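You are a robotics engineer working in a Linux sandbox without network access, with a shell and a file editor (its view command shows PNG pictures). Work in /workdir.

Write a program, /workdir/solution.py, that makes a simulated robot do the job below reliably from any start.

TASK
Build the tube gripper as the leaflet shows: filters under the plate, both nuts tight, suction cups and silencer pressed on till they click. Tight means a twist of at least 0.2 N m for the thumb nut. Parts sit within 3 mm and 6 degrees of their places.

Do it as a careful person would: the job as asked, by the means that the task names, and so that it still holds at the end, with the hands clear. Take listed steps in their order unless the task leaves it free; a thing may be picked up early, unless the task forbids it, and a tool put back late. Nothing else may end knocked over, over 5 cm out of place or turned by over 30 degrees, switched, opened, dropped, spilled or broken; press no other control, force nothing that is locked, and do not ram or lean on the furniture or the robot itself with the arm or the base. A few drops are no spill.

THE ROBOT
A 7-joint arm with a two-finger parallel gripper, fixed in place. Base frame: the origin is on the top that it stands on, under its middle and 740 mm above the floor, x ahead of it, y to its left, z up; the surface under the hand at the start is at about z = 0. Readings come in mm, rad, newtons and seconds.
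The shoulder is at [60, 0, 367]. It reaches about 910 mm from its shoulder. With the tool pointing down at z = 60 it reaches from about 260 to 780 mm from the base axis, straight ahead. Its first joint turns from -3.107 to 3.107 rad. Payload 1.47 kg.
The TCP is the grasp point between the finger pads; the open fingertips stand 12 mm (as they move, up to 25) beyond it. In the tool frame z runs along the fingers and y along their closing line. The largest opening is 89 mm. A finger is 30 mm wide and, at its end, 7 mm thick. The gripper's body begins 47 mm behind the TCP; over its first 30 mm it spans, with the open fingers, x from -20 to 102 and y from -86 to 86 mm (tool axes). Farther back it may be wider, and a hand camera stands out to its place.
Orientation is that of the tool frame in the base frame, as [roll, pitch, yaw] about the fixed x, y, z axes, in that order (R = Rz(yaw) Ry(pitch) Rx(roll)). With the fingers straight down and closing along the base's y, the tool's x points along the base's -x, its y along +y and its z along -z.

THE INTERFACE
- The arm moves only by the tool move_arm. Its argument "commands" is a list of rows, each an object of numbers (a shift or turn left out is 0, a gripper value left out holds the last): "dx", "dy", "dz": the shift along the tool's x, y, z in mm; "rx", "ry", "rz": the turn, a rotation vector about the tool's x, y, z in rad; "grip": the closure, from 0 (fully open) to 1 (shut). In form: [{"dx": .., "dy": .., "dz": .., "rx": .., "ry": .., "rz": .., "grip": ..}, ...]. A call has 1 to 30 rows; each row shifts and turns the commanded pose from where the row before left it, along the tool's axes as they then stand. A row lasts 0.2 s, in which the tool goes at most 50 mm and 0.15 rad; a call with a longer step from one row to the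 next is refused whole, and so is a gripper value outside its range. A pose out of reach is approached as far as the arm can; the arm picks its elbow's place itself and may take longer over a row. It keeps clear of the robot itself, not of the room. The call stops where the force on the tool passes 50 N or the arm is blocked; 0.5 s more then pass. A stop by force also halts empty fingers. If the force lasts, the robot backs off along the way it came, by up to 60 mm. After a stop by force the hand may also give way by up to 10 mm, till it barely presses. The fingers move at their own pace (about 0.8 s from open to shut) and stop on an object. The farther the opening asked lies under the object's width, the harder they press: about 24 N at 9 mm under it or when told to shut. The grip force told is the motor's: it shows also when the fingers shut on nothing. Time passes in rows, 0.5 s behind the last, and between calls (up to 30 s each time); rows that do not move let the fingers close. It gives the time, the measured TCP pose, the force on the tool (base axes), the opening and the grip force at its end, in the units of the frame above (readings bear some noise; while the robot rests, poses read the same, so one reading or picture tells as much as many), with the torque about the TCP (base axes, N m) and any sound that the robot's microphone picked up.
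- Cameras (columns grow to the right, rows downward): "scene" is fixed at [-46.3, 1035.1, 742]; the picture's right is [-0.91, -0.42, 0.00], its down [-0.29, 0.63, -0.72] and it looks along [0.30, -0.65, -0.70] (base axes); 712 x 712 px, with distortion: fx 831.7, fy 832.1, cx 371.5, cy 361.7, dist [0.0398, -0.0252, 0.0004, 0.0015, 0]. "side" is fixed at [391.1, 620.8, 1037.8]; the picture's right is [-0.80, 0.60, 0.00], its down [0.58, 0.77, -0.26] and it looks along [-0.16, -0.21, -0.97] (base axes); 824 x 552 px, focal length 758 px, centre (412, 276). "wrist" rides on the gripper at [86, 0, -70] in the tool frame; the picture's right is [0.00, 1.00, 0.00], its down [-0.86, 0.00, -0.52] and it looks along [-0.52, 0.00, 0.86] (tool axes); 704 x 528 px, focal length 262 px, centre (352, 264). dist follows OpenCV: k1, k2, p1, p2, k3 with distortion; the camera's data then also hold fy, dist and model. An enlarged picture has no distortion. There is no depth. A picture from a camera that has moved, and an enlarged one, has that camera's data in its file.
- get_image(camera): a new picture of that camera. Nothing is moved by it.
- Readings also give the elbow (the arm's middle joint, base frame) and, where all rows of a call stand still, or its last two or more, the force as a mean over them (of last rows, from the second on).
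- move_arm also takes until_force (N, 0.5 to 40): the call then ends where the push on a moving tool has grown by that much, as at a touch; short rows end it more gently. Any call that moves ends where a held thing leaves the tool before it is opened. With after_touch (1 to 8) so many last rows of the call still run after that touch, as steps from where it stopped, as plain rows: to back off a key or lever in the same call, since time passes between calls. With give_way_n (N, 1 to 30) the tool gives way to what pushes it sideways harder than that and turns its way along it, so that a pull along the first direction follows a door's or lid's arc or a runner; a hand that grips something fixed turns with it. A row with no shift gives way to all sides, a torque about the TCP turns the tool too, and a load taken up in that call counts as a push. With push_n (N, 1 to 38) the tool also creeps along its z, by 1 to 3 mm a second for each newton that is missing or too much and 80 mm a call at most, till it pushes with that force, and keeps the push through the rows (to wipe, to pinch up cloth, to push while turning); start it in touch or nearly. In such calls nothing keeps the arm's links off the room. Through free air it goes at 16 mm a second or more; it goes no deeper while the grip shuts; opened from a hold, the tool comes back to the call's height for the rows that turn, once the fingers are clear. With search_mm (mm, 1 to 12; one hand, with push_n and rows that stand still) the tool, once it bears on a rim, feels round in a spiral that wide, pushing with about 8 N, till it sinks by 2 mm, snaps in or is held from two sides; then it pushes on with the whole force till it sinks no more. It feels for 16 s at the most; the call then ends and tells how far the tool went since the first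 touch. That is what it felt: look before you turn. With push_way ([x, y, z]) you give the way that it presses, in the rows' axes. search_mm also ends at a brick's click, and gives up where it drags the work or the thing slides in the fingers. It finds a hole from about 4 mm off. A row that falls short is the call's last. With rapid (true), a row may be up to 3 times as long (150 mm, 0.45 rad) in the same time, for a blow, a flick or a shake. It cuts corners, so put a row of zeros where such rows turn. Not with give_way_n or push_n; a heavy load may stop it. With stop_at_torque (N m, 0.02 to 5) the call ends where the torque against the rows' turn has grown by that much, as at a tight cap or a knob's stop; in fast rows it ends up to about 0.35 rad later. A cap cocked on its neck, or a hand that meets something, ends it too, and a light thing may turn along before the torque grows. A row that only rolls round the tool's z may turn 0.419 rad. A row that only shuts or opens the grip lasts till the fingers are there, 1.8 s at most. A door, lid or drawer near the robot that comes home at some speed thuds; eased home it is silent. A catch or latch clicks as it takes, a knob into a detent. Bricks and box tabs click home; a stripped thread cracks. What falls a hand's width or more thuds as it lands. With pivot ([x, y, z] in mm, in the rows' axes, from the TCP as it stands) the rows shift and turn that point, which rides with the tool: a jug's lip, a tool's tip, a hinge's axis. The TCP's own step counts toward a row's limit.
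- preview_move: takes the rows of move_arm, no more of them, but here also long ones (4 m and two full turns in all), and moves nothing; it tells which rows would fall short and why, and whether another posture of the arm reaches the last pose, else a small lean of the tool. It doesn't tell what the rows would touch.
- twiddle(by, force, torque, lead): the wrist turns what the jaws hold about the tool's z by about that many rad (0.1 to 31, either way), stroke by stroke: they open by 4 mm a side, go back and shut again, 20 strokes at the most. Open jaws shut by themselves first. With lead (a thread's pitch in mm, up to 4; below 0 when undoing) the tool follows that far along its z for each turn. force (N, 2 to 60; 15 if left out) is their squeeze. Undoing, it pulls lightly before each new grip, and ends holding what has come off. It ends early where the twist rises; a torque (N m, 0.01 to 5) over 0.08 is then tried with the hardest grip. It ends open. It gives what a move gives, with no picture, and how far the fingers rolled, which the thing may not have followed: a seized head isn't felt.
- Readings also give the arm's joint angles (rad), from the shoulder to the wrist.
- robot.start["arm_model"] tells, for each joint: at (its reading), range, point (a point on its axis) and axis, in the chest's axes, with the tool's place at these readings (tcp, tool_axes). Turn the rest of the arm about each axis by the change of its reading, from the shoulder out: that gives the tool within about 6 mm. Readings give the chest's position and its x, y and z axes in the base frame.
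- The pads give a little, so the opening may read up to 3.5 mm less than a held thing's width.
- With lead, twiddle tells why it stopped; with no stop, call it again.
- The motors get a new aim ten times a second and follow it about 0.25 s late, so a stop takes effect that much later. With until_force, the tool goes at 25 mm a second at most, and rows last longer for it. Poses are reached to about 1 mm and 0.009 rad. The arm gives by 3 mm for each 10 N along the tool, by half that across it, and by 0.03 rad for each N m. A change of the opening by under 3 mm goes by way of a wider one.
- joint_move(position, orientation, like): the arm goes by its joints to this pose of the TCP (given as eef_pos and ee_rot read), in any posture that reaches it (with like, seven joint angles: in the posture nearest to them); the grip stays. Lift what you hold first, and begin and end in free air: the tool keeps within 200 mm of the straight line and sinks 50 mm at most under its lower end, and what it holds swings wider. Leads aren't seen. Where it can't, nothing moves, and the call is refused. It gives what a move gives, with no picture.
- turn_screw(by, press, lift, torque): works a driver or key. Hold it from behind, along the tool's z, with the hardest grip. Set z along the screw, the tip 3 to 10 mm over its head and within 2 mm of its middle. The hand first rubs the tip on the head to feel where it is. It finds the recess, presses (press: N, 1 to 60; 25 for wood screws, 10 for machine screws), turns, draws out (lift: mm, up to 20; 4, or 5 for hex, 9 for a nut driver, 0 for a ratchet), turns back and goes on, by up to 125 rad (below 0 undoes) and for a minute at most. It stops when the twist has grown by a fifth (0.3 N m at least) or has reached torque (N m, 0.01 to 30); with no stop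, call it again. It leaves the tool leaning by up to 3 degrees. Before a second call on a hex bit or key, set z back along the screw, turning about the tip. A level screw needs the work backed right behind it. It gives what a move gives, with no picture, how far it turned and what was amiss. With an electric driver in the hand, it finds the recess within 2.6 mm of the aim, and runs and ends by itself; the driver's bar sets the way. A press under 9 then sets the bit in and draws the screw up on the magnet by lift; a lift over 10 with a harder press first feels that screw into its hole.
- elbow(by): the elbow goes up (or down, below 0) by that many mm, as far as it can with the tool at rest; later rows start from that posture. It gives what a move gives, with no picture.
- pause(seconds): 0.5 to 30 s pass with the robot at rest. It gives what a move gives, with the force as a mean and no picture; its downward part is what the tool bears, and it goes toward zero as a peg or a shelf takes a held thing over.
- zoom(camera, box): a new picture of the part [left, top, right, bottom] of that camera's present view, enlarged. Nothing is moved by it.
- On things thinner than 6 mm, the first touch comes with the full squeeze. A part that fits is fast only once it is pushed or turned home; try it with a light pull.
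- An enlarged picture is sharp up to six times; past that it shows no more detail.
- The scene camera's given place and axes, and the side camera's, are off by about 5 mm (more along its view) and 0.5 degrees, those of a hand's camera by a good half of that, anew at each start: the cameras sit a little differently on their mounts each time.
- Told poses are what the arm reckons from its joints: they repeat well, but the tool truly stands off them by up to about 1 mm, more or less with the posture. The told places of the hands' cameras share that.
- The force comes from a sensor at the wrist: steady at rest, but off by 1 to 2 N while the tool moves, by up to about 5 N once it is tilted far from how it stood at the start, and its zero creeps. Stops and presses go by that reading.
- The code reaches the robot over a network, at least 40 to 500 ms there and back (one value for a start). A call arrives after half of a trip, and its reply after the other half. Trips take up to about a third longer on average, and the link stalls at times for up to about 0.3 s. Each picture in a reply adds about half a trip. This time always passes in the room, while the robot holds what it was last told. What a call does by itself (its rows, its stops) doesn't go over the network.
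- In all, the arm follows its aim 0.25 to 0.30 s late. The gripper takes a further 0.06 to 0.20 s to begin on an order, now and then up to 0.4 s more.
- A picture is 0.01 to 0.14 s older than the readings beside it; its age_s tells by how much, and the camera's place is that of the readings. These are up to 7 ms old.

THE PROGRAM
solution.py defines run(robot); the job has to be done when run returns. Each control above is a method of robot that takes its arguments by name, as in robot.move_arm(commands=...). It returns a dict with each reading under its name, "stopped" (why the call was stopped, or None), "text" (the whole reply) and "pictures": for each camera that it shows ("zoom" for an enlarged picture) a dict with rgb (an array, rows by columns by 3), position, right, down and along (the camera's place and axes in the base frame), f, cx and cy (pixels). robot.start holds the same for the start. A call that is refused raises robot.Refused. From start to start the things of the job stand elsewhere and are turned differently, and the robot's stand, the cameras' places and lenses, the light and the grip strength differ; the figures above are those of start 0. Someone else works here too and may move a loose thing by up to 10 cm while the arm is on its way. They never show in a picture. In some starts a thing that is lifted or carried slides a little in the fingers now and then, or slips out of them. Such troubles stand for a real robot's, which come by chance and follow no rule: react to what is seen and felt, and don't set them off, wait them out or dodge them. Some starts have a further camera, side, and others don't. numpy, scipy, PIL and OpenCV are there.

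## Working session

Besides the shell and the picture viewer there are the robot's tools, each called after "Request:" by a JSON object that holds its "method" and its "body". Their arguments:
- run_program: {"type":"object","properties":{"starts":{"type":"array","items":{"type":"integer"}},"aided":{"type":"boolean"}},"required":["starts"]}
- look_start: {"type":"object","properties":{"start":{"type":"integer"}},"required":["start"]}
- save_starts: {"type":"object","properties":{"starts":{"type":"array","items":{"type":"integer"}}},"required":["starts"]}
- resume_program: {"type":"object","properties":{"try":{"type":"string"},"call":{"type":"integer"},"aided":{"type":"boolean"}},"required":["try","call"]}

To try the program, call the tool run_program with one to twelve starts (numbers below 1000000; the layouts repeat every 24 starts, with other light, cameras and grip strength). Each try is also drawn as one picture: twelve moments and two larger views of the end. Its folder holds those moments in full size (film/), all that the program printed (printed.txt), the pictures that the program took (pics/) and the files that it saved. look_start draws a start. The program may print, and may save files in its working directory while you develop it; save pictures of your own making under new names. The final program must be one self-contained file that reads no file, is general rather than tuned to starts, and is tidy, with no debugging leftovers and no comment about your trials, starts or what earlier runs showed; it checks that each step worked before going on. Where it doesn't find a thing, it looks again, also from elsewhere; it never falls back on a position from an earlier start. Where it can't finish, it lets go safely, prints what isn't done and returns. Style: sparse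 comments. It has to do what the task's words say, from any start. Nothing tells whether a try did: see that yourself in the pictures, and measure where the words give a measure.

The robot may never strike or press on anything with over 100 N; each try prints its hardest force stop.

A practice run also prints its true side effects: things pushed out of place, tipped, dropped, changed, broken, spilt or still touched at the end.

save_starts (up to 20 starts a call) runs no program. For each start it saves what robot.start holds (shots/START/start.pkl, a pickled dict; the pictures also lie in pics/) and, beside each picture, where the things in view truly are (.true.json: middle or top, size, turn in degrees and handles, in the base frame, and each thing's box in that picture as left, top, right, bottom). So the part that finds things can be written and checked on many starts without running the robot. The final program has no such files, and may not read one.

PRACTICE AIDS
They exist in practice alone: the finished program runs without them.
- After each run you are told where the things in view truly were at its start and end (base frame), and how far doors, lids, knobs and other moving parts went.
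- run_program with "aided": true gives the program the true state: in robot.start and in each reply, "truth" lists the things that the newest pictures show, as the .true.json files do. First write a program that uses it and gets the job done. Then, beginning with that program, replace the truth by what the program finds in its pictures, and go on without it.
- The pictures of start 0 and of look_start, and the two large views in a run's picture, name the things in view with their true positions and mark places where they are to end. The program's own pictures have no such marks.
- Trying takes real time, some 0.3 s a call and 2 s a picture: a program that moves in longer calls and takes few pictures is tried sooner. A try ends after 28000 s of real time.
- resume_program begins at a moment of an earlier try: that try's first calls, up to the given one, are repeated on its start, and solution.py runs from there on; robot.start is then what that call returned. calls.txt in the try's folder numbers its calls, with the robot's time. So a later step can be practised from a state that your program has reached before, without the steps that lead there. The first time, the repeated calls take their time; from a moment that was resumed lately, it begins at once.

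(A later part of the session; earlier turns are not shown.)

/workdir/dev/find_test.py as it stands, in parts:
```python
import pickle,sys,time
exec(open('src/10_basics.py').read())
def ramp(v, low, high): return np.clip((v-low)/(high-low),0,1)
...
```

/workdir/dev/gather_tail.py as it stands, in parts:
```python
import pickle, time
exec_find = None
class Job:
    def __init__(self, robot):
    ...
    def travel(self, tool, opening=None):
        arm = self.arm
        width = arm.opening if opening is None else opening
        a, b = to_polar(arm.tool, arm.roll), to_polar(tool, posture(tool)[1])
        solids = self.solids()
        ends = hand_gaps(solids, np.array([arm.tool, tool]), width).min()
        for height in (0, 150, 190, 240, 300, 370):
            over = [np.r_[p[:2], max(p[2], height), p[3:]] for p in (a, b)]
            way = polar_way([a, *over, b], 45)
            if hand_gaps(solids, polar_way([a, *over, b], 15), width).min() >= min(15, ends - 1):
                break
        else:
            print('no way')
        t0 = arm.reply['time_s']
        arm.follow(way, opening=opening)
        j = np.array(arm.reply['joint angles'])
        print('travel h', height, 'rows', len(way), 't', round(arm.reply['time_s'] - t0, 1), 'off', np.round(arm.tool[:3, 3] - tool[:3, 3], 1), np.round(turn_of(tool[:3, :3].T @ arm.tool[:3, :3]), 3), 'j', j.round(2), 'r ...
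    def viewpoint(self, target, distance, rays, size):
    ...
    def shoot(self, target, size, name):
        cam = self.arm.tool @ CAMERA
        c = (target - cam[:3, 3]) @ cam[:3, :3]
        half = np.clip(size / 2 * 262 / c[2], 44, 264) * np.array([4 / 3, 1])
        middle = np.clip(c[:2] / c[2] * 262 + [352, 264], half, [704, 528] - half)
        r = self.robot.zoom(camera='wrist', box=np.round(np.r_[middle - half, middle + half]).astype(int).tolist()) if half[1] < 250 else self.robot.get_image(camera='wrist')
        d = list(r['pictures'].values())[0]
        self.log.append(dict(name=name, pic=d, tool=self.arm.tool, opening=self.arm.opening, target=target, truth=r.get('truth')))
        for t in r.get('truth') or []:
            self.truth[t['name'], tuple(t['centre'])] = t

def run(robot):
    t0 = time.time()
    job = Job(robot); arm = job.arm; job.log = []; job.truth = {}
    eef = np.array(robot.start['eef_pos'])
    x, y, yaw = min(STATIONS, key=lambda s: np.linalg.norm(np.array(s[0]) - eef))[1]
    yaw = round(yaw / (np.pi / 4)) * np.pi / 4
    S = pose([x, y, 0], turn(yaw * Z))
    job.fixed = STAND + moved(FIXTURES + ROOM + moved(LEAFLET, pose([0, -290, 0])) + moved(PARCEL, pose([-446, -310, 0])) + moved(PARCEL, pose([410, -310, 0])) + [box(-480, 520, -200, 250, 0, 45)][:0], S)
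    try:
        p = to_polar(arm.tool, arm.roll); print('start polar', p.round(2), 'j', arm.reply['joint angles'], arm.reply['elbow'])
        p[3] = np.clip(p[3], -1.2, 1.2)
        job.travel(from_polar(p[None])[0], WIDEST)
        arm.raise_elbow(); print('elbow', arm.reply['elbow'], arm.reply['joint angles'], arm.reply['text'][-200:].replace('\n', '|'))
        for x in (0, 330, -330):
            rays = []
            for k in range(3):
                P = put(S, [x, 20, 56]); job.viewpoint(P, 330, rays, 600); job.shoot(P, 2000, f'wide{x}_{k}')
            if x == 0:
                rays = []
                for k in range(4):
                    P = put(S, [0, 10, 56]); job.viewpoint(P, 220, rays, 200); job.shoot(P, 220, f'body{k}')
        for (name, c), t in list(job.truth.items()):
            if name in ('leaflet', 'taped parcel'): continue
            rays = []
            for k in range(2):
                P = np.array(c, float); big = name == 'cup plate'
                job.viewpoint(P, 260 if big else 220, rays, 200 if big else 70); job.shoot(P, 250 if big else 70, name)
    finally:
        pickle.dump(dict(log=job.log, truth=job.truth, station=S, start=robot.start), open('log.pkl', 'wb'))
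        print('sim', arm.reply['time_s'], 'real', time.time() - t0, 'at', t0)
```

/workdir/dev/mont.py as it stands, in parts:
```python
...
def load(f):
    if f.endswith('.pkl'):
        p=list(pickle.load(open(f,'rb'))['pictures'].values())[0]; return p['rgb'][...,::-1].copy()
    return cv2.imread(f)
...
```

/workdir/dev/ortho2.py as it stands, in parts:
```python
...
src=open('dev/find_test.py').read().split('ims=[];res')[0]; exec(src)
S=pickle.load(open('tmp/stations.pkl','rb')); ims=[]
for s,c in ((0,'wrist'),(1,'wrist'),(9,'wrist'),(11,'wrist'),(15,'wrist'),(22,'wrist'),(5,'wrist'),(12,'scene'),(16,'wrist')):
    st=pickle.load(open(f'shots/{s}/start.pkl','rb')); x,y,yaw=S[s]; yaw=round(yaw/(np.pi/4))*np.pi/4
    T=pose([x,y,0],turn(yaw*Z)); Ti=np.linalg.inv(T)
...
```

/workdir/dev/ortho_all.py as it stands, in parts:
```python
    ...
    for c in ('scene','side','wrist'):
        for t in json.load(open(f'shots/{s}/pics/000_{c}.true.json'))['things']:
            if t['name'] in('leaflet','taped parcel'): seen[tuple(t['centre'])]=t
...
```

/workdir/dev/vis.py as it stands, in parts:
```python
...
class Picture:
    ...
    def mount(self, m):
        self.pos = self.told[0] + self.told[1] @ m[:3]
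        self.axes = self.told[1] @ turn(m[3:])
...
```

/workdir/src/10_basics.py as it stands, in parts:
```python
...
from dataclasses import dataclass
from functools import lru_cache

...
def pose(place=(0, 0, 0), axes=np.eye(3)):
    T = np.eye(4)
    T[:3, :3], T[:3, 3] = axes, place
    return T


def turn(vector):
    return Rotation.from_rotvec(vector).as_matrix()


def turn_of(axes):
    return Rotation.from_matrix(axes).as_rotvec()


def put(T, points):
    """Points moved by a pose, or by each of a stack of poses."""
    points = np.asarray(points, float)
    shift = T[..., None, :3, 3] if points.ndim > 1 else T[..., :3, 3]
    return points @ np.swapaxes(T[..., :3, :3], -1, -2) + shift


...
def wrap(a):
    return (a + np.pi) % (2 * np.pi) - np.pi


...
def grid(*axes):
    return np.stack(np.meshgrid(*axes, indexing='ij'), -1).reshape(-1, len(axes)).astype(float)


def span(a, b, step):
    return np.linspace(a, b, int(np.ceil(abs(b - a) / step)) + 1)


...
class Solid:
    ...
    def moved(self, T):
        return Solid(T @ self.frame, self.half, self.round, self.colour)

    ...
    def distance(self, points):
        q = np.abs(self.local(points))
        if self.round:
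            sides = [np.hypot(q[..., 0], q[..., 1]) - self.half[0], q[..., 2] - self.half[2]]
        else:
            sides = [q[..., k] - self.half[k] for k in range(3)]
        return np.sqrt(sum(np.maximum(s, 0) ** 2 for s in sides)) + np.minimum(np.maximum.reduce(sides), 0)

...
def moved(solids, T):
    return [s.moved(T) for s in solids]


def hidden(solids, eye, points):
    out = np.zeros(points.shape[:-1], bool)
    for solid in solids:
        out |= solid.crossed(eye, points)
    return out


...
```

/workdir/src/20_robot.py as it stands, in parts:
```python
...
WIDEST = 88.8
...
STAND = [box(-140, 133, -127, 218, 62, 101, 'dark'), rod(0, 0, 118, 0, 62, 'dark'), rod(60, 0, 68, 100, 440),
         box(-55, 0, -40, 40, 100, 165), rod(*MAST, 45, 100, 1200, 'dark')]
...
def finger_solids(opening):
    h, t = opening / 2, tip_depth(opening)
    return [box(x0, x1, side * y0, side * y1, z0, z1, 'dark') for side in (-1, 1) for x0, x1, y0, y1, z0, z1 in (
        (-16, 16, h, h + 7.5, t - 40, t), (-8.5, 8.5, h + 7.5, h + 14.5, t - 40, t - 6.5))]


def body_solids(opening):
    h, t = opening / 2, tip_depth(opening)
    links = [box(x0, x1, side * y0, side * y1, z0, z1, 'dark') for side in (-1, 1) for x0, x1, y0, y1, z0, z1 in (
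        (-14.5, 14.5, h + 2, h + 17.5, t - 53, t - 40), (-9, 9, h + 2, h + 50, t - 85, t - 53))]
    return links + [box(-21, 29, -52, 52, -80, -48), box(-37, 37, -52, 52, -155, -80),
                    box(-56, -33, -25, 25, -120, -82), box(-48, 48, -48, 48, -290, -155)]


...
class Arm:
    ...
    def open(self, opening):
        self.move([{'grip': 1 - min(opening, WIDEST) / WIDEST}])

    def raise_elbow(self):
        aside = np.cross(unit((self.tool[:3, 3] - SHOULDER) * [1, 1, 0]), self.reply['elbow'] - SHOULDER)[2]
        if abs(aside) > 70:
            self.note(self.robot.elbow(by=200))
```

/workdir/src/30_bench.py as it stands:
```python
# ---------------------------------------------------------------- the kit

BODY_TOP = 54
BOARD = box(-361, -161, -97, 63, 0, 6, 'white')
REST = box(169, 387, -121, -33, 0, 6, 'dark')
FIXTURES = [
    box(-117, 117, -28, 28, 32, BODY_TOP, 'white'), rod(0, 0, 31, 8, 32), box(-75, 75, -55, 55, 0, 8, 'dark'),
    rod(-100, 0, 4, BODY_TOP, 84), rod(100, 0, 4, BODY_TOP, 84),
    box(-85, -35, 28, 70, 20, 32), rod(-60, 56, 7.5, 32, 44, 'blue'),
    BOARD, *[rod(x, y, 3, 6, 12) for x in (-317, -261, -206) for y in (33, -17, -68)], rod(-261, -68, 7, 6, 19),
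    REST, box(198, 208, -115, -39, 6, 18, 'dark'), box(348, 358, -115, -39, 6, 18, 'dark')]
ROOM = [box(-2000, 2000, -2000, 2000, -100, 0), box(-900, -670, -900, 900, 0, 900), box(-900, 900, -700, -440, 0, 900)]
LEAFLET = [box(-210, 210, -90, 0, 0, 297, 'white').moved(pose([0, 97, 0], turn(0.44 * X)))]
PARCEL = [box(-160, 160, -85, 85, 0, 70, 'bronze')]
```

Request:
{"method": "run_program", "body": {"starts": [30,38,35], "aided": true}}

```text
start 30: the program crashed; ended at 51 s after 21 calls; force stops 1, the hardest at 74 N; side effects: none; picture: runs/015_start30/film.png
truly, at the start (base frame, mm): bronze filter middle [312.0, 64.0, 11.0], turned -29.0 degrees; bronze filter middle [86.0, 451.0, 11.0], turned 3.0 degrees; bronze filter middle [334.0, 215.0, 11.0], turned 45.0 degrees; cup plate middle [101.0, 286.0, 18.0], turned -137.0 degrees; thumb nut middle [523.0, 424.0, 8.0], turned 65.0 degrees; thumb nut middle [414.0, 393.0, 8.0], turned -8.0 degrees; suction cup middle [346.0, 392.0, 13.0], turned -130.0 degrees; suction cup middle [747.0, 470.0, 13.0], turned -147.0 degrees; suction cup middle [568.0, 220.0, 13.0], turned 175.0 degrees; suction cup middle [761.0, 264.0, 19.0], turned 31.0 degrees; suction cup middle [587.0, 411.0, 11.0], turned -126.0 degrees; suction cup middle [725.0, 322.0, 19.0], turned -19.0 degrees; silencer middle [451.0, 194.0, 21.0], turned -155.0 degrees; leaflet middle [455.0, 604.0, 133.0], turned 0.0 degrees
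truly, at the end (base frame, mm): bronze filter middle [312.0, 64.0, 11.0], turned -29.0 degrees; bronze filter middle [86.0, 451.0, 11.0], turned 3.0 degrees; bronze filter middle [334.0, 215.0, 11.0], turned 45.0 degrees; cup plate middle [101.0, 286.0, 18.0], turned -137.0 degrees; thumb nut middle [517.0, 401.0, 8.0], turned 119.0 degrees; thumb nut middle [414.0, 393.0, 8.0], turned -8.0 degrees; suction cup middle [346.0, 392.0, 13.0], turned -130.0 degrees; suction cup middle [747.0, 470.0, 13.0], turned -147.0 degrees; suction cup middle [568.0, 220.0, 13.0], turned 175.0 degrees; suction cup middle [761.0, 264.0, 19.0], turned 31.0 degrees; suction cup middle [579.0, 355.0, 11.0], turned 82.0 degrees; suction cup middle [725.0, 322.0, 19.0], turned -19.0 degrees; silencer middle [451.0, 194.0, 21.0], turned -155.0 degrees; leaflet middle [427.0, 521.0, 133.0], turned -5.0 degrees; taped parcel middle [20.0, 625.0, 35.0], turned -2.0 degrees
 spin 2.17 lean 0.3 off 0.52 far 1.0 cost 3.18
travel h 0 rows 33 t 8.8 off [-0.4  0.8  0.6] [ 0.006 -0.002  0.002] j [ 1.32 -0.47 -0.07  2.82 -0.19  0.51 -1.81] roll -1.87 aside -10.0
view [295. 395.  56.] spin 1.73 lean 0.3 off 0.3 far 1.0 cost 0.39
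travel h 0 rows 5 t 2.5 off [ 0.8 -0.5 -0.4] [0.002 0.    0.001] j [ 1.23 -0.05 -0.25  2.67  0.02  0.22 -1.81] roll -1.84 aside -3.0
view [295. 395.  56.] spin -0.43 lean 0.0 off 0.52 far 1.0 cost 1.11
travel h 0 rows 19 t 5.2 off [-0.9  0.9  0.3] [ 0.004  0.003 -0.001] j [ 1.37  0.27 -0.36  2.19  0.15  0.7   0.3 ] roll 0.41 aside 27.0
view [295. 395.  56.] spin -1.73 lean 0.3 off 0.72 far 1.0 cost 2.53
travel h 0 rows 13 t 4.1 off [ 0.3 -0.1  0.5] [-0.005 -0.001 -0.001] j [ 1.35  0.14 -0.37  2.62  0.6   0.11  1.11] roll 1.29 aside 22.0
view [295. 395.  56.] spin 0.87 lean 0.0 off 0.72 far 1.0 cost 3.69
travel h 0 rows 23 t 6.1 off [-0.8 -0.1 -0.7] [-0.004 -0.     0.002] j [ 1.2   0.36 -0.08  2.13  0.04  0.65 -0.8 ] roll -0.78 aside 7.0
view [285. 725.  56.] spin 1.73 lean 0.3 off 0.3 far 1.0 cost 0.5
travel h 0 rows 11 t 3.6 off [ 0.3 -0.5 -0.1] [ 0.003  0.004 -0.002] j [ 1.17  0.56  0.15  1.48 -0.11  0.81 -1.66] roll -1.71 aside -16.0
view [285. 725.  56.] spin -1.3 lean 0.3 off 0.52 far 1.0 cost 2.06
travel h 0 rows 24 t 6.2 off [-0.3 -0.3  0.2] [-0.002  0.006  0.003] j [ 1.43  0.74 -0.4   1.29  0.38  0.88  1.  ] roll 1.16 aside 41.0
view [285. 725.  56.] spin -2.6 lean 0.55 off 0.52 far 1.0 cost 4.07
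sim 50.9 real 45.252830028533936 at 1798030192.4473228
Traceback (most recent call last):
  File "solution.py", line 420, in run
    P = put(S, [x, 20, 56]); job.viewpoint(P, 330, rays, 600); job.shoot(P, 2000, f'wide{x}_{k}')
                             ~~~~~~~~~~~~~^^^^^^^^^^^^^^^^^^^
  File "solution.py", line 392, in viewpoint
    self.travel(tools[best])
    ~~~~~~~~~~~^^^^^^^^^^^^^
  File "solution.py", line 369, in travel
    arm.follow(way, opening=opening)
    ~~~~~~~~~~^^^^^^^^^^^^^^^^^^^^^^
  File "solution.py", line 306, in follow
    raise Trouble('the arm was stopped: ' + self.reply['stopped'])
<run_path>.Trouble: the arm was stopped: stopped in row 12: the force on the tool passed its limit at 74 N (the readings are from after the stop); the commanded pose is now the measured one

start 38: the program ran to its end; ended at 172 s after 83 calls; force stops 0; side effects: none; picture: runs/015_start38/film.png
truly, at the start (base frame, mm): bronze filter middle [746.0, 12.0, 11.0], turned 35.0 degrees; bronze filter middle [446.0, -118.0, 11.0], turned 54.0 degrees; bronze filter middle [478.0, -69.0, 11.0], turned 107.0 degrees; cup plate middle [769.0, -279.0, 32.0], turned -19.0 degrees; thumb nut middle [386.0, -63.0, 8.0], turned 77.0 degrees; thumb nut middle [387.0, -375.0, 8.0], turned 37.0 degrees; suction cup middle [294.0, -59.0, 13.0], turned 142.0 degrees; suction cup middle [517.0, -303.0, 13.0], turned -48.0 degrees; suction cup middle [357.0, -127.0, 13.0], turned -75.0 degrees; suction cup middle [46.0, -175.0, 13.0], turned -3.0 degrees; suction cup middle [216.0, -223.0, 19.0], turned -59.0 degrees; suction cup middle [303.0, -357.0, 13.0], turned 25.0 degrees; silencer middle [324.0, -267.0, 21.0], turned -78.0 degrees; leaflet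 middle [422.0, -529.0, 133.0], turned 176.0 degrees; taped parcel middle [20.0, -525.0, 28.0], turned -178.0 degrees
truly, at the end (base frame, mm): bronze filter middle [746.0, 12.0, 11.0], turned 35.0 degrees; bronze filter middle [446.0, -118.0, 11.0], turned 54.0 degrees; bronze filter middle [478.0, -69.0, 11.0], turned 107.0 degrees; cup plate middle [769.0, -279.0, 32.0], turned -19.0 degrees; thumb nut middle [386.0, -63.0, 8.0], turned 77.0 degrees; thumb nut middle [387.0, -375.0, 8.0], turned 37.0 degrees; suction cup middle [294.0, -59.0, 13.0], turned 142.0 degrees; suction cup middle [517.0, -303.0, 13.0], turned -48.0 degrees; suction cup middle [357.0, -127.0, 13.0], turned -75.0 degrees; suction cup middle [46.0, -175.0, 13.0], turned -3.0 degrees; suction cup middle [216.0, -223.0, 19.0], turned -59.0 degrees; suction cup middle [303.0, -357.0, 13.0], turned 25.0 degrees; silencer middle [324.0, -267.0, 21.0], turned -78.0 degrees; leaflet middle [422.0, -529.0, 133.0], turned 176.0 degrees; taped parcel middle [20.0, -525.0, 28.0], turned -178.0 degrees
0.0 lean 0.0 off 0.72 far 1.0 cost 0.1
travel h 0 rows 13 t 3.6 off [ 1.3  0.7 -2.4] [-0.001 -0.003 -0.006] j [-1.25  1.02  0.89  1.56 -0.89  1.02  0.49] roll 0.0 aside -133.0
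view [ 517. -303.   13.] spin 1.73 lean 0.0 off 0.72 far 1.0 cost 0.33
travel h 0 rows 14 t 3.9 off [ 0.4 -0.5  1.4] [-0.004 -0.     0.001] j [-1.43  1.04  1.13  1.86 -1.12  1.05 -0.96] roll -1.63 aside -188.0
view [ 357. -127.   13.] spin 1.3 lean 0.0 off 0.72 far 1.0 cost 0.1
travel h 0 rows 6 t 2.4 off [0.1 1.  0.4] [0.006 0.    0.001] j [-1.76  0.75  1.37  2.6  -1.19  0.8  -0.3 ] roll -1.13 aside -205.0
view [ 357. -127.   13.] spin -0.43 lean 0.0 off 0.72 far 1.0 cost 0.16
travel h 0 rows 14 t 3.8 off [ 0.5 -0.4  0.4] [ 0.004 -0.002  0.005] j [-1.74  0.54  1.16  2.51 -0.94  0.61  1.04] roll 0.37 aside -146.0
view [  46. -175.   13.] spin 0.0 lean 0.0 off 0.72 far 1.25 cost 1.13
travel h 0 rows 11 t 3.8 off [ 0.3 -0.8  0.3] [ 0.002  0.002 -0.005] j [-2.09 -0.32  0.52  2.94  0.33  0.51 -0.24] roll -0.0 aside 45.0
view [  46. -175.   13.] spin 1.3 lean 0.0 off 0.72 far 1.55 cost 2.54
travel h 0 rows 10 t 3.1 off [ 0.2 -0.1 -1.3] [-0.004  0.    -0.004] j [-1.49 -0.63  0.48  2.95  0.39  0.8  -1.02] roll -0.74 aside 75.0
view [ 216. -223.   19.] spin 1.3 lean 0.0 off 0.72 far 1.0 cost 0.09
travel h 0 rows 6 t 2.2 off [ 0.2 -0.1  0.5] [0.002 0.002 0.001] j [-1.39 -0.07  0.66  2.88  0.14  0.32 -1.2 ] roll -1.1 aside 14.0
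view [ 216. -223.   19.] spin -0.43 lean 0.0 off 0.72 far 1.0 cost 0.27
travel h 0 rows 14 t 3.9 off [-0.2 -0.7  0.3] [0.004 0.    0.002] j [-1.52  0.04  0.47  2.76 -0.04  0.34  0.38] roll 0.36 aside -6.0
view [ 303. -357.   13.] spin -0.43 lean 0.0 off 0.72 far 1.0 cost 0.08
travel h 0 rows 4 t 1.9 off [-0.3  0.2  0.3] [-0.005  0.001 -0.005] j [-1.36  0.45  0.33  2.17 -0.28  0.55  0.58] roll 0.38 aside -41.0
view [ 303. -357.   13.] spin 1.3 lean 0.0 off 0.72 far 1.0 cost 0.29
travel h 0 rows 14 t 3.9 off [0.8 0.  0.3] [-0.002 -0.     0.011] j [-1.58  0.47  0.7   2.29 -0.58  0.56 -0.74] roll -1.17 aside -87.0
view [ 324. -267.   21.] spin 0.87 lean 0.0 off 0.72 far 1.0 cost 0.08
travel h 0 rows 2 t 1.4 off [-0.9  0.3  0.5] [-0.004  0.    -0.008] j [-1.5   0.35  0.76  2.43 -0.51  0.51 -0.39] roll -0.76 aside -74.0
view [ 324. -267.   21.] spin 2.6 lean 0.0 off 0.72 far 1.0 cost 0.84
travel h 0 rows 14 t 3.9 off [0.2 0.5 0.7] [-0.002  0.002  0.009] j [-2.22  0.28  1.38  2.73 -0.68  0.45 -2.01] roll -2.51 aside -89.0
sim 171.8 real 168.64769625663757 at 1798030192.899499

start 35: the program ran to its end; ended at 179 s after 83 calls; force stops 0; side effects: none; picture: runs/015_start35/film.png
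truly, at the start (base frame, mm): bronze filter middle [119.0, 246.0, 11.0], turned 100.0 degrees; bronze filter middle [250.0, 234.0, 11.0], turned 49.0 degrees; bronze filter middle [396.0, 220.0, 11.0], turned -98.0 degrees; cup plate middle [27.0, 332.0, 24.0], turned 51.0 degrees; thumb nut middle [354.0, 169.0, 11.0], turned 67.0 degrees; thumb nut middle [565.0, 84.0, 8.0], turned -133.0 degrees; suction cup middle [417.0, -244.0, 13.0], turned -77.0 degrees; suction cup middle [403.0, -47.0, 19.0], turned 107.0 degrees; suction cup middle [433.0, 183.0, 13.0], turned -170.0 degrees; suction cup middle [589.0, -131.0, 19.0], turned -130.0 degrees; suction cup middle [682.0, -129.0, 13.0], turned 71.0 degrees; suction cup middle [621.0, -8.0, 13.0], turned 91.0 degrees; silencer middle [409.0, 147.0, 21.0], turned 57.0 degrees; leaflet middle [543.0, 329.0, 133.0], turned -47.0 degrees
truly, at the end (base frame, mm): bronze filter middle [119.0, 246.0, 11.0], turned 100.0 degrees; bronze filter middle [250.0, 234.0, 11.0], turned 49.0 degrees; bronze filter middle [396.0, 220.0, 11.0], turned -98.0 degrees; cup plate middle [27.0, 332.0, 24.0], turned 51.0 degrees; thumb nut middle [354.0, 169.0, 11.0], turned 67.0 degrees; thumb nut middle [565.0, 84.0, 8.0], turned -133.0 degrees; suction cup middle [417.0, -244.0, 13.0], turned -77.0 degrees; suction cup middle [403.0, -47.0, 19.0], turned 107.0 degrees; suction cup middle [433.0, 183.0, 13.0], turned -170.0 degrees; suction cup middle [589.0, -131.0, 19.0], turned -130.0 degrees; suction cup middle [682.0, -129.0, 13.0], turned 71.0 degrees; suction cup middle [621.0, -8.0, 13.0], turned 91.0 degrees; silencer middle [409.0, 147.0, 21.0], turned 57.0 degrees; leaflet middle [565.0, 293.0, 133.0], turned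 -47.0 degrees; taped parcel middle [852.0, 32.0, 28.0], turned -43.0 degrees
0.0 off 0.72 far 1.0 cost 0.2
travel h 0 rows 5 t 2.1 off [-1.4 -0.3  0.1] [ 0.002 -0.003  0.   ] j [ 0.91  0.01 -0.88  2.8   0.01  0.33 -2.02] roll -2.01 aside 3.0
view [403. -47.  19.] spin 0.43 lean 0.0 off 0.72 far 1.0 cost 0.28
travel h 0 rows 14 t 3.8 off [ 1.3  0.3 -0.3] [ 0.004 -0.002 -0.005] j [ 0.93  0.4  -0.93  2.46  0.66  0.54 -0.86] roll -0.37 aside 96.0
view [433. 183.  13.] spin 1.3 lean 0.0 off 0.72 far 1.0 cost 0.12
travel h 150 rows 14 t 3.9 off [0.7 0.2 0.4] [-0.002 -0.004  0.001] j [ 1.2   0.38 -0.57  2.36  0.43  0.5  -1.48] roll -1.17 aside 62.0
view [433. 183.  13.] spin -2.17 lean 0.0 off 0.72 far 1.0 cost 0.54
travel h 0 rows 27 t 6.5 off [-0.4  0.5  0.4] [ 0.002 -0.002  0.001] j [ 1.65  0.67 -1.23  2.47  1.07  0.73  1.29] roll 2.04 aside 177.0
view [ 589. -131.   19.] spin -1.3 lean 0.0 off 0.72 far 1.0 cost 0.09
travel h 150 rows 12 t 3.5 off [ 0.1 -0.6 -1.6] [-0.    -0.004  0.002] j [ 0.46  0.94 -0.97  1.78  0.95  0.97  0.63] roll 1.2 aside 154.0
view [ 589. -131.   19.] spin 1.3 lean 0.0 off 0.72 far 1.0 cost 0.3
no way
travel h 370 rows 33 t 8.3 off [ 0.1  0.5 -0.1] [-0.002 -0.003 -0.003] j [ 0.4   0.72 -0.6   1.82  0.56  0.78 -1.56] roll -1.2 aside 90.0
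view [ 682. -129.   13.] spin 2.17 lean 0.3 off 0.52 far 1.0 cost 0.56
travel h 0 rows 10 t 3.0 off [-0.4 -0.1  0.4] [-0.002 -0.001 -0.002] j [ 0.19  0.58 -0.34  2.02  0.52  0.29 -2.5 ] roll -2.1 aside 55.0
view [ 682. -129.   13.] spin -2.17 lean 0.0 off 0.72 far 1.0 cost 0.72
no way
travel h 370 rows 48 t 11.3 off [-0.2  0.2  0. ] [-0.004 -0.003  0.001] j [ 0.44  1.05 -0.98  1.58  0.98  1.06  1.55] roll 2.09 aside 145.0
view [621.  -8.  13.] spin -1.73 lean 0.0 off 0.72 far 1.0 cost 0.09
travel h 0 rows 5 t 2.0 off [0.8 0.1 0.3] [-0.002 -0.     0.004] j [ 0.68  0.89 -0.93  1.82  0.9   0.92  1.07] roll 1.63 aside 148.0
view [621.  -8.  13.] spin 1.73 lean 0.55 off 0.3 far 1.0 cost 0.92
travel h 0 rows 31 t 8.0 off [-0.6  0.   0. ] [-0.003  0.001 -0.007] j [-0.52  0.41  0.59  2.54  0.6  -0.38 -2.39] roll -1.69 aside -44.0
view [409. 147.  21.] spin 2.17 lean 0.0 off 0.72 far 1.0 cost 0.15
travel h 150 rows 13 t 3.6 off [ 0.8 -0.1  0.7] [0.002 0.006 0.001] j [ 0.79  0.09 -0.24  2.68  0.06  0.38 -2.08] roll -2.03 aside 6.0
view [409. 147.  21.] spin 0.43 lean 0.0 off 0.72 far 1.0 cost 0.28
travel h 0 rows 14 t 3.9 off [ 0.3 -0.2  1. ] [-0.004  0.    -0.   ] j [ 0.96  0.32 -0.48  2.38  0.3   0.5  -0.6 ] roll -0.38 aside 45.0
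sim 178.8 real 174.79055047035217 at 1798030191.7633438
```

View /workdir/runs/015_start30/film.png

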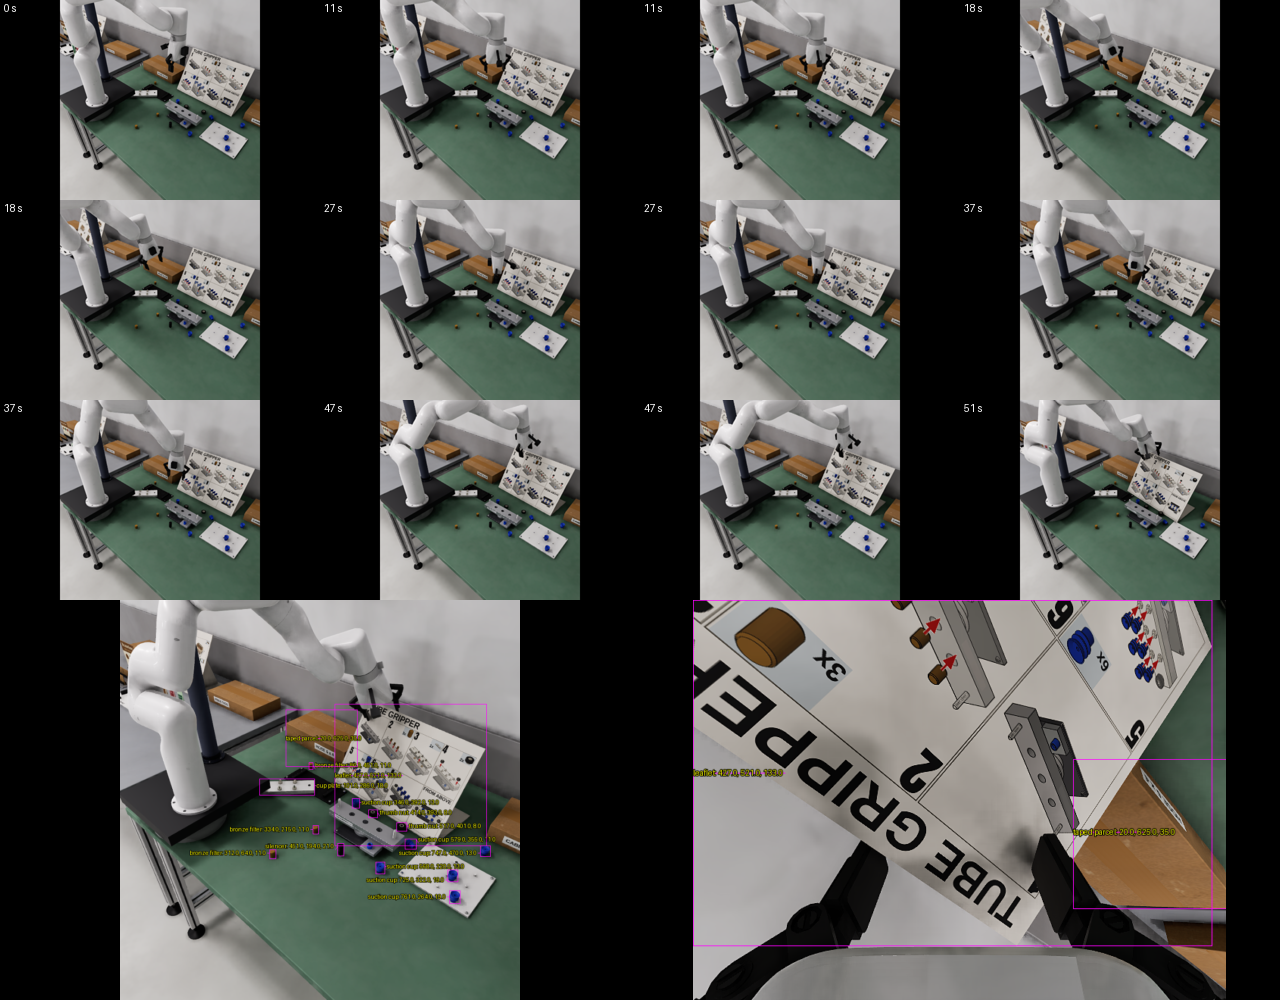

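```bash
cd /workdir && for s in 30 38 35; do head -8 runs/015_start$s/printed.txt | cut -c1-330; done; python3 - <<'E'
import pickle
for s in (30,35,38):
    d=pickle.load(open(f'runs/015_start{s}/log.pkl','rb'))
    last=None
    for i,l in enumerate(d['log']):
        for t in l['truth'] or []:
            if t['name']=='leaflet' and t['centre']!=last: last=t['centre']; print(s,i,l['name'],last,t['yaw'],l['tool'][:3,3])
E
cat runs/015_start30/calls.txt | cut -c1-150 | tail -8
```

```text
start polar [455.56   0.85 297.9    2.29  -0.     0.  ] j [0.749, -0.016, 0.099, 2.145, 0.002, 1.011, -2.293] [90.8, 36.2, 661.0]
travel h 0 rows 9 t 2.7 off [-0.3  0.4  0. ] [ 0.    -0.002 -0.001] j [ 0.73 -0.01  0.12  2.14  0.    1.01 -1.2 ] roll -1.2 aside 0.0
elbow [92.0, 36.9, 661.2] [0.726, -0.014, 0.122, 2.143, 0.0, 1.012, -1.199]  1.012, -1.199]|elbow: [92.0, 36.9, 661.2]|joints allow a turn about the tool's z of: [4.189, -1.745]|chest position: [0.1, -0.1, 367.1]|chest axes: [[1.0, 0.0, 0.0], [0.0, 1.0, 0.0], [0.0, 0.0, 1.0]]
view [285. 395.  56.] spin 1.3 lean 0.0 off 0.3 far 1.0 cost 0.41
travel h 0 rows 3 t 1.8 off [-0.1 -0.4  0. ] [-0.001  0.004  0.   ] j [ 0.83 -0.01  0.24  2.13  0.01  1.02 -1.28] roll -1.28 aside 1.0
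view [285. 395.  56.] spin -1.73 lean 0.0 off 0.52 far 1.0 cost 1.77
travel h 0 rows 24 t 6.3 off [ 0.3 -0.6 -0.1] [ 0.004 -0.    -0.003] j [ 0.68 -0.01  0.2   2.22  0.    0.93  1.56] roll 1.56 aside 0.0
view [285. 395.  56.] spin 2.17 lean 0.3 off 0.52 far 1.0 cost 3.18
start polar [448.73  -1.03 346.    -2.11  -0.    -0.  ] j [-1.068, -0.08, 0.038, 2.075, 0.003, 1.147, 2.11] [76.0, -24.1, 663.1]
travel h 0 rows 8 t 2.5 off [-0.1 -0.2  0. ] [-0.001 -0.     0.   ] j [-1.02 -0.08 -0.01  2.08 -0.    1.15  1.2 ] roll 1.2 aside -0.0
elbow [75.0, -25.0, 663.1] [-1.016, -0.079, -0.012, 2.075, -0.002, 1.147, 1.201] , 1.147, 1.201]|elbow: [75.0, -25.0, 663.1]|joints allow a turn about the tool's z of: [1.745, -4.189]|chest position: [0.1, 0.2, 367.0]|chest axes: [[1.0, 0.0, 0.0], [0.0, 1.0, 0.0], [0.0, 0.0, 1.0]]
view [ 350. -290.   56.] spin -1.3 lean 0.0 off 0.3 far 1.0 cost 0.41
travel h 0 rows 3 t 1.5 off [ 0.4 -0.2  0. ] [-0.004 -0.002 -0.   ] j [-0.9  -0.15  0.09  2.28  0.02  1.02  1.26] roll 1.27 aside 4.0
view [ 350. -290.   56.] spin 1.73 lean 0.0 off 0.52 far 1.0 cost 1.76
travel h 0 rows 24 t 5.8 off [ 0.3 -0.1 -0.3] [-0.006 -0.003 -0.   ] j [-0.54 -0.15 -0.05  2.37 -0.01  0.92 -1.53] roll -1.54 aside -2.0
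view [ 350. -290.   56.] spin 0.0 lean 0.0 off 0.72 far 1.0 cost 3.41
start polar [ 3.7666e+02  3.2000e-01  3.4140e+02  2.8300e+00 -1.0000e-02  0.0000e+00] j [1.272, -0.496, -0.824, 2.307, -0.386, 1.213, -2.494] [65.2, -114.0, 642.0]
travel h 0 rows 13 t 3.6 off [0.4 0.1 0.1] [0.002 0.001 0.002] j [ 0.95 -0.38 -0.56  2.32 -0.22  1.17 -1.  ] roll -1.19 aside -62.0
elbow [42.9, -71.0, 656.1] [0.949, -0.38, -0.56, 2.316, -0.222, 1.166, -1.005] 1.166, -1.005]|elbow: [42.9, -71.0, 656.1]|joints allow a turn about the tool's z of: [4.363, -2.793]|chest position: [0.1, -0.0, 367.0]|chest axes: [[1.0, 0.0, 0.0], [0.0, 1.0, 0.0], [0.0, 0.0, 1.0]]
view [280. 305.  56.] spin 0.87 lean 0.0 off 0.3 far 1.0 cost 0.42
travel h 0 rows 6 t 2.2 off [-1.8 -0.3 -0.5] [-0.004  0.004 -0.004] j [ 1.2  -0.27 -0.22  2.4  -0.07  1.01 -0.79] roll -0.84 aside -17.0
view [280. 305.  56.] spin -2.17 lean 0.0 off 0.52 far 1.0 cost 1.76
travel h 0 rows 24 t 5.9 off [ 0.8 -0.5 -0.1] [0.002 0.004 0.002] j [ 0.69 -0.38  0.06  2.58  0.02  0.94  1.96] roll 1.97 aside 6.0
view [280. 305.  56.] spin 2.17 lean 0.0 off 0.72 far 1.0 cost 3.39
30 0 wide0_0 [455.0, 604.0, 133.0] 0.0 [276.8 402.8 301.3]
30 7 wide330_0 [452.0, 612.0, 133.0] -2.0 [252.4 656.9 289.7]
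30 8 wide330_1 [454.0, 617.0, 133.0] -4.0 [343.4 660.4 269.1]
35 0 wide0_0 [543.0, 329.0, 133.0] -47.0 [275.4 315.9 300.8]
35 12 wide-330_2 [565.0, 293.0, 133.0] -47.0 [328.6  97.2 233.3]
38 0 wide0_0 [422.0, -529.0, 133.0] 176.0 [ 344.7 -300.2  301.3]
14 31.7 s zoom
15 37.5 s move_arm
16 37.8 s zoom
17 41.1 s move_arm
18 41.4 s get_image
19 47.3 s move_arm
20 47.6 s get_image
21 50.9 s move_arm
```

```bash
cd /workdir && cat > src/40_vision.py <<'E'
# ---------------------------------------------------------------- pictures

def ramp(value, off, on):
    return np.clip((value - off) / (on - off), 0, 1)


def log_colour(rgb):
    return np.log(cv2.GaussianBlur(rgb.astype(np.float32), (0, 0), 0.8) + 4)


def mat_colour(rgb):
    """The green bench mat's colour in a wide picture: the yardstick for all other colours."""
    log = log_colour(rgb).reshape(-1, 3)
    return np.median(log[log[:, 1] - (log[:, 0] + log[:, 2]) / 2 > 0.2], 0)


class Picture:
    def __init__(self, data, mat, hand=(), mount=np.zeros(6)):
        self.rgb, self.mat, self.hand = data['rgb'], mat, list(hand)
        self.told = pose(data['position'], np.column_stack([data['right'], data['down'], data['along']]))
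        self.f = np.array([data['f'], data.get('fy', data['f'])])
        self.middle = np.array([data['cx'], data['cy']]) - 0.5
        self.bulge = data.get('dist', (0, 0))
        self.size = np.array(self.rgb.shape[1::-1])
        self.remount(mount)

    def remount(self, mount):
        camera = self.told @ pose(mount[:3], turn(mount[3:]))
        self.eye, self.axes = camera[:3, 3], camera[:3, :3]

    @cached_property
    def colours(self):
        """For each colour, how surely each pixel has it."""
        log = log_colour(self.rgb) - self.mat
        light, red, blue = log[..., 1], log[..., 0] - log[..., 1] - 0.33, log[..., 2] - log[..., 1] - 0.19
        green = ramp(np.maximum(red, blue), -0.05, -0.14) * ramp(light, -1.7, -1.3)
        plain = (1 - green) * ramp(np.abs(red - blue), 0.5, 0.3)
        dark = plain * ramp(light, -0.7, -1.1)
        return dict(green=green, dark=dark, grey=plain - dark, white=plain * ramp(light, 0, 0.4),
                    blue=ramp(blue - red, 0.45, 0.85) * ramp(blue, 0.25, 0.55), bronze=ramp(red - blue, 0.4, 0.8))

    @cached_property
    def smooth(self):
        return cv2.GaussianBlur(np.sqrt(self.rgb.astype(np.float32) + 4) * 16, (0, 0), 1.0)

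    def project(self, points):
        seen = (points - self.eye) @ self.axes
        flat = seen[..., :2] / np.maximum(seen[..., 2:], 1)
        if self.bulge[0]:
            r2 = np.minimum((flat ** 2).sum(-1, keepdims=True), 1)
            flat = flat * (1 + self.bulge[0] * r2 + self.bulge[1] * r2 ** 2)
        return flat * self.f + self.middle

    def sample(self, image, pixels):
        flat = pixels.reshape(-1, 2).astype(np.float32)
        padded = np.pad(flat, ((0, -len(flat) % 256), (0, 0))).reshape(-1, 256, 2)
        values = cv2.remap(image.astype(np.float32, copy=False), padded, None, cv2.INTER_LINEAR)
        return values.reshape(-1, *image.shape[2:])[:len(flat)].reshape(pixels.shape[:-1] + image.shape[2:])

    def read(self, image, points):
        return self.sample(image, self.project(points))

    def sees(self, points, solids=()):
        pixels = self.project(points)
        inside = (pixels > 2).all(-1) & (pixels < self.size - 3).all(-1)
        inside[inside] = ~hidden([*self.hand, *solids], self.eye, points[inside])
        return inside


def fused(pictures, colour, points, solids=()):
    """How far the pictures that see each point agree on its colour, from -1 to 1."""
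    total, count = 0, 0.4
    for picture in pictures:
        seen = picture.sees(points, solids)
        total, count = total + seen * (2 * picture.read(picture.colours[colour], points) - 1), count + seen
    return total / count


def patch(x0, x1, y0, y1, z, step=6):
    return grid(span(x0, x1, step), span(y0, y1, step), [z])


def top_of(solid, inset=3):
    (x, y, z), (a, b, c) = solid.frame[:3, 3], solid.half
    return patch(x - a + inset, x + a - inset, y - b + inset, y + b - inset, z + c)


def round_about(solid):
    points = top_of(solid, -30) * [1, 1, 0]
    return points[solid.distance(points) > 8]


def best_match(pictures, marks, reach, turns, middle=np.zeros(3), cell=5):
    """The place and turn on the bench at which groups of points (colour, weight, points) show their colours best."""
    size = int(max(np.abs(points[:, :2]).sum(1).max() for _, _, points in marks) / cell) + 1
    line = np.arange(-reach // cell - size, reach // cell + size + 1) * cell
    levels = {(colour, points[0, 2]) for colour, _, points in marks}
    maps = {(colour, z): fused(pictures, colour, grid(line, line, [z]) + middle).reshape(len(line), -1).astype(np.float32)
            for colour, z in levels}
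    found = []
    for angle in turns:
        kernels = {key: np.zeros((2 * size + 1,) * 2, np.float32) for key in maps}
        for colour, weight, points in marks:
            cells = np.round((points @ turn(angle * Z).T)[:, :2] / cell).astype(int) + size
            np.add.at(kernels[colour, points[0, 2]], tuple(cells.T), weight / len(points))
        score = sum(cv2.matchTemplate(maps[key], kernels[key], cv2.TM_CCORR) for key in maps)
        i, j = np.unravel_index(score.argmax(), score.shape)
        found.append((score[i, j], pose(middle + [line[i + size], line[j + size], 0], turn(angle * Z))))
    score, T = max(found, key=lambda f: f[0])
    return T, score / sum(abs(weight) for _, weight, _ in marks)


STATION_MARKS = [
    ('white', 1, top_of(BOARD)), ('green', 1, round_about(BOARD)), ('grey', 1, top_of(FIXTURES[0])),
    ('green', -0.5, top_of(REST) * [1, 1, 0]), ('green', 0.5, round_about(REST)),
    ('green', 0.5, patch(-110, 110, 100, 130, 0)), ('green', 0.5, patch(-110, 110, -130, -100, 0))]
LEAFLET_MARKS = [
    ('green', 1, patch(-230, 230, 101, 125, 0)), ('green', -1, patch(-205, 205, 70, 93, 0)),
    ('grey', 1, patch(-205, 205, 70, 75, 50)), ('grey', -0.2, patch(216, 240, 70, 75, 50)),
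    ('grey', -0.2, patch(-240, -216, 70, 75, 50))]
PARCEL_MARKS = [
    ('bronze', 1, patch(-155, 155, -80, 80, 55)), ('bronze', 1, patch(-155, 155, 60, 82, 0)),
    ('green', 1, patch(-170, 170, 90, 112, 0)), ('bronze', -0.2, patch(168, 190, -80, 80, 55)),
    ('bronze', -0.2, patch(-190, -168, -80, 80, 55))]


E
sed -i 's/from functools import lru_cache/from functools import cached_property, lru_cache/' src/10_basics.py
cat > dev/t_station.py <<'E'
import pickle,sys,time,json
for f in ('10_basics','20_robot','30_bench','40_vision'): exec(open(f'src/{f}.py').read())
S=pickle.load(open('tmp/stations.pkl','rb'))
for s in range(int(sys.argv[1]),24,2):
    st=pickle.load(open(f'shots/{s}/start.pkl','rb')); t=time.time()
    tool=pose(st['eef_pos'],Rotation.from_euler('xyz',st['ee_rot']).as_matrix())
    hand=moved(finger_solids(88.8)+body_solids(88.8),tool)
    pics=[Picture(d,mat_colour(d['rgb']),hand) for c,d in st['pictures'].items() if c!='side']
    T,sc=best_match(pics,STATION_MARKS,750,np.arange(0,6.28,.075),cell=8)
    yaw=turn_of(T[:3,:3])[2]
    T,sc2=best_match(pics,STATION_MARKS,40,yaw+np.linspace(-.08,.08,9),T[:3,3],cell=4); yaw=turn_of(T[:3,:3])[2]
    t1=time.time()-t
    Lf,sl=best_match(pics,LEAFLET_MARKS,100,yaw+np.linspace(-.3,.3,21),put(T,[0,-320,0]))
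    P=[best_match(pics,PARCEL_MARKS,60,yaw+np.linspace(-.15,.15,7),put(T,[x,-315,0])) for x in (-446,430)]
    tl=[t for c in ('scene','side','wrist') for t in json.load(open(f'shots/{s}/pics/000_{c}.true.json'))['things'] if t['name']=='leaflet']
    Ti=np.linalg.inv(T)
    print(s,T[:2,3],round(np.degrees(yaw),1),round(sc,2),round(sc2,2),'t',round(t1,1),round(time.time()-t,1),'leaf',put(Ti,Lf[:3,3])[:2].round(),np.degrees(turn_of((Ti@Lf)[:3,:3])[2]).round(),round(sl,2),(put(Ti,tl[0]['centre'])[:2].round(),round(np.degrees(wrap(np.radians(tl[0]['yaw']+180)-yaw)))) if tl else '', [(put(Ti,p[:3,3])[:2].round().tolist(),round(float(c),2)) for p,c in P])
E
(python3 dev/t_station.py 0 & python3 dev/t_station.py 1; wait) | sort -n
```

```text
0 [308. 396.] 90.2 0.69 0.69 t 1.2 1.8 leaf [ -25. -315.] 2.0 0.63 (array([ -23., -307.]), 3) [([-436.0, -320.0], 0.49), ([450.0, -315.0], 0.45)]
1 [308. 352.] 90.2 0.71 0.71 t 1.2 1.8 leaf [   5. -335.] -0.0 0.74 (array([   6., -333.]), 0) [([-431.0, -315.0], 0.55), ([435.0, -320.0], 0.45)]
2 [308. 392.] 90.2 0.62 0.63 t 1.3 1.9 leaf [  15. -315.] -0.0 0.69 (array([  19., -315.]), 1) [([-456.0, -315.0], 0.51), ([415.0, -315.0], 0.48)]
3 [444.   4.] 45.0 0.63 0.67 t 1.3 1.8 leaf [  11. -309.] 0.0 0.7 (array([  -6., -308.]), 1) [([-421.0, -319.0], 0.54), ([430.0, -315.0], 0.47)]
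4 [396. 256.] -179.5 0.58 0.59 t 1.1 1.5 leaf [  15. -315.] -5.0 0.72  [([-401.0, -300.0], 0.26), ([445.0, -325.0], 0.49)]
5 [ 268. -308.] 2.0 0.39 0.42 t 1.3 1.6 leaf [  35. -311.] 3.0 0.57  [([-446.0, -315.0], 0.52), ([449.0, -331.0], 0.44)]
6 [456. 292.] -179.5 0.6 0.61 t 1.3 1.7 leaf [ -15. -305.] 2.0 0.6  [([-431.0, -335.0], 0.49), ([385.0, -315.0], 0.19)]
7 [ 400. -256.] 0.0 0.55 0.56 t 1.3 1.7 leaf [  25. -315.] -3.0 0.7  [([-431.0, -325.0], 0.52), ([430.0, -320.0], 0.48)]
8 [464. 176.] 46.1 0.64 0.65 t 1.3 1.8 leaf [  18. -324.] -0.0 0.68  [([-428.0, -312.0], 0.5), ([423.0, -329.0], 0.49)]
9 [ 532. -104.] 134.4 0.66 0.69 t 1.3 1.8 leaf [ -11. -288.] -0.0 0.72  [([-432.0, -315.0], 0.38), ([391.0, -319.0], 0.32)]
10 [ 140. -424.] -45.2 0.7 0.71 t 1.4 1.8 leaf [  14. -313.] 3.0 0.69 (array([  21., -317.]), 4) [([-425.0, -315.0], 0.51), ([437.0, -322.0], 0.43)]
11 [324. 108.] 135.5 0.62 0.66 t 1.2 1.6 leaf [  -7. -313.] -2.0 0.64  [([-428.0, -319.0], 0.59), ([391.0, -318.0], 0.18)]
12 [ 348. -256.] 0.0 0.68 0.7 t 1.4 1.9 leaf [  10. -325.] 2.0 0.69  [([-431.0, -315.0], 0.46), ([410.0, -310.0], 0.35)]
13 [ 348. -308.] 0.0 0.66 0.68 t 1.3 1.8 leaf [ -25. -300.] 2.0 0.72 (array([ -30., -297.]), 1) [([-431.0, -315.0], 0.39), ([450.0, -315.0], 0.31)]
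14 [ 456. -208.] 0.0 0.65 0.67 t 1.3 1.8 leaf [ -25. -320.] -5.0 0.69  [([-421.0, -315.0], 0.51), ([400.0, -310.0], 0.44)]
15 [464. -36.] 134.4 0.66 0.7 t 1.3 1.8 leaf [ -14. -313.] 5.0 0.7  [([-435.0, -318.0], 0.55), ([402.0, -315.0], 0.4)]
16 [304. 304.] 91.4 0.68 0.69 t 1.2 1.7 leaf [  30. -336.] -3.0 0.75 (array([  21., -332.]), -3) [([-431.0, -315.0], 0.53), ([430.0, -330.0], 0.42)]
17 [316. 252.] 90.2 0.69 0.7 t 1.3 1.9 leaf [  25. -335.] -0.0 0.72 (array([  27., -329.]), 1) [([-426.0, -315.0], 0.52), ([420.0, -315.0], 0.49)]
18 [308. 304.] 90.2 0.69 0.69 t 1.4 2.0 leaf [  35. -310.] 2.0 0.7  [([-426.0, -315.0], 0.53), ([420.0, -315.0], 0.45)]
19 [300. 300.] 90.2 0.66 0.66 t 1.2 1.8 leaf [ -15. -330.] 2.0 0.67 (array([ -15., -330.]), 2) [([-426.0, -315.0], 0.54), ([400.0, -325.0], 0.41)]
20 [304. 304.] 90.2 0.69 0.7 t 1.2 1.7 leaf [ -15. -315.] -7.0 0.78 (array([ -25., -317.]), -7) [([-431.0, -315.0], 0.57), ([390.0, -325.0], 0.21)]
21 [ 252. -300.] -1.1 0.63 0.63 t 1.3 1.7 leaf [ -25. -335.] 3.0 0.67 (array([ -25., -339.]), 5) [([-421.0, -319.0], 0.53), ([425.0, -310.0], 0.42)]
22 [468. -32.] 134.4 0.67 0.71 t 1.2 1.6 leaf [  21. -291.] -0.0 0.75  [([-414.0, -318.0], 0.47), ([440.0, -304.0], 0.13)]
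23 [248. 300.] 90.2 0.59 0.59 t 1.3 1.8 leaf [  25. -340.] -2.0 0.69 (array([  26., -347.]), 1) [([-411.0, -305.0], 0.49), ([420.0, -325.0], 0.46)]
```

```bash
cd /workdir && python3 - <<'E'
s=open('dev/gather_tail.py').read()
a=s.index("    eef = np.array"); b=s.index("    try:\n        p = to_polar")
s=s[:a]+'''    hand = moved(finger_solids(WIDEST) + body_solids(WIDEST), arm.tool)
    pics = [Picture(d, mat_colour(d['rgb']), hand) for d in robot.start['pictures'].values()]
    S, sc = best_match(pics, STATION_MARKS, 750, np.arange(0, 6.28, .075), cell=8)
    yaw = turn_of(S[:3, :3])[2]
    S, sc = best_match(pics, STATION_MARKS, 40, yaw + np.linspace(-.08, .08, 9), S[:3, 3], cell=4); yaw = turn_of(S[:3, :3])[2]
    Lf, sl = best_match(pics, LEAFLET_MARKS, 100, yaw + np.linspace(-.3, .3, 21), put(S, [0, -320, 0]))
    print('station', S[:2, 3], yaw, sc, Lf[:2, 3], sl)
    job.fixed = STAND + moved(LEAFLET, Lf) + moved(FIXTURES + ROOM + moved(PARCEL, pose([-430, -315, 0])) + moved(PARCEL, pose([430, -320, 0])), S)
'''+s[b:]
s=s.replace("        j = np.array(arm.reply['joint angles'])\n","""        e0 = np.array(arm.reply['elbow']); t1 = arm.reply['time_s']; p0 = arm.tool
        arm.raise_elbow()
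        if arm.reply['time_s'] > t1: print('ELBOW', e0, arm.reply['elbow'], round(arm.reply['time_s'] - t1, 1), arm.reply['stopped'], (arm.tool - p0)[:3, 3].round(1), arm.reply['text'][:100].replace('\\n', '|'))
        j = np.array(arm.reply['joint angles'])
""")
s=s.replace("import pickle, time\nexec_find = None\n","""import pickle, time, builtins
LOG = open('log.txt', 'w')
def print(*a): builtins.print(*a, file=LOG, flush=True)
""")
s=s.replace("        for (name, c), t in list(job.truth.items()):","        for (name, c), t in list(job.truth.items()):")
open('dev/gather_tail.py','w').write(s)
E
cat src/10_basics.py src/20_robot.py src/30_bench.py src/40_vision.py dev/gather_tail.py > solution.py; for s in 6 11 2; do python3 dev/fake.py $s; grep -c 'no way' log.txt; head -1 log.txt; tail -1 log.txt; done; rm -f log.pkl log.txt
```

```text
0
station [456. 300.] -3.1331853071795877 0.66752064 [458.30968084 604.98869071] 0.64939314
sim 149.1000000000001 real 3.7462661266326904 at 1798030495.9912345
0
station [328. 108.] 2.3649999999999998 0.6366599 [552.27296405 326.2578314 ] 0.74157494
sim 142.10000000000042 real 3.6688156127929688 at 1798030500.2008317
0
station [308. 400.] 1.5749999999999997 0.696783 [622.99717267 411.34517146] 0.77030987
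sim 141.00000000000045 real 3.794820547103882 at 1798030504.2526193
```

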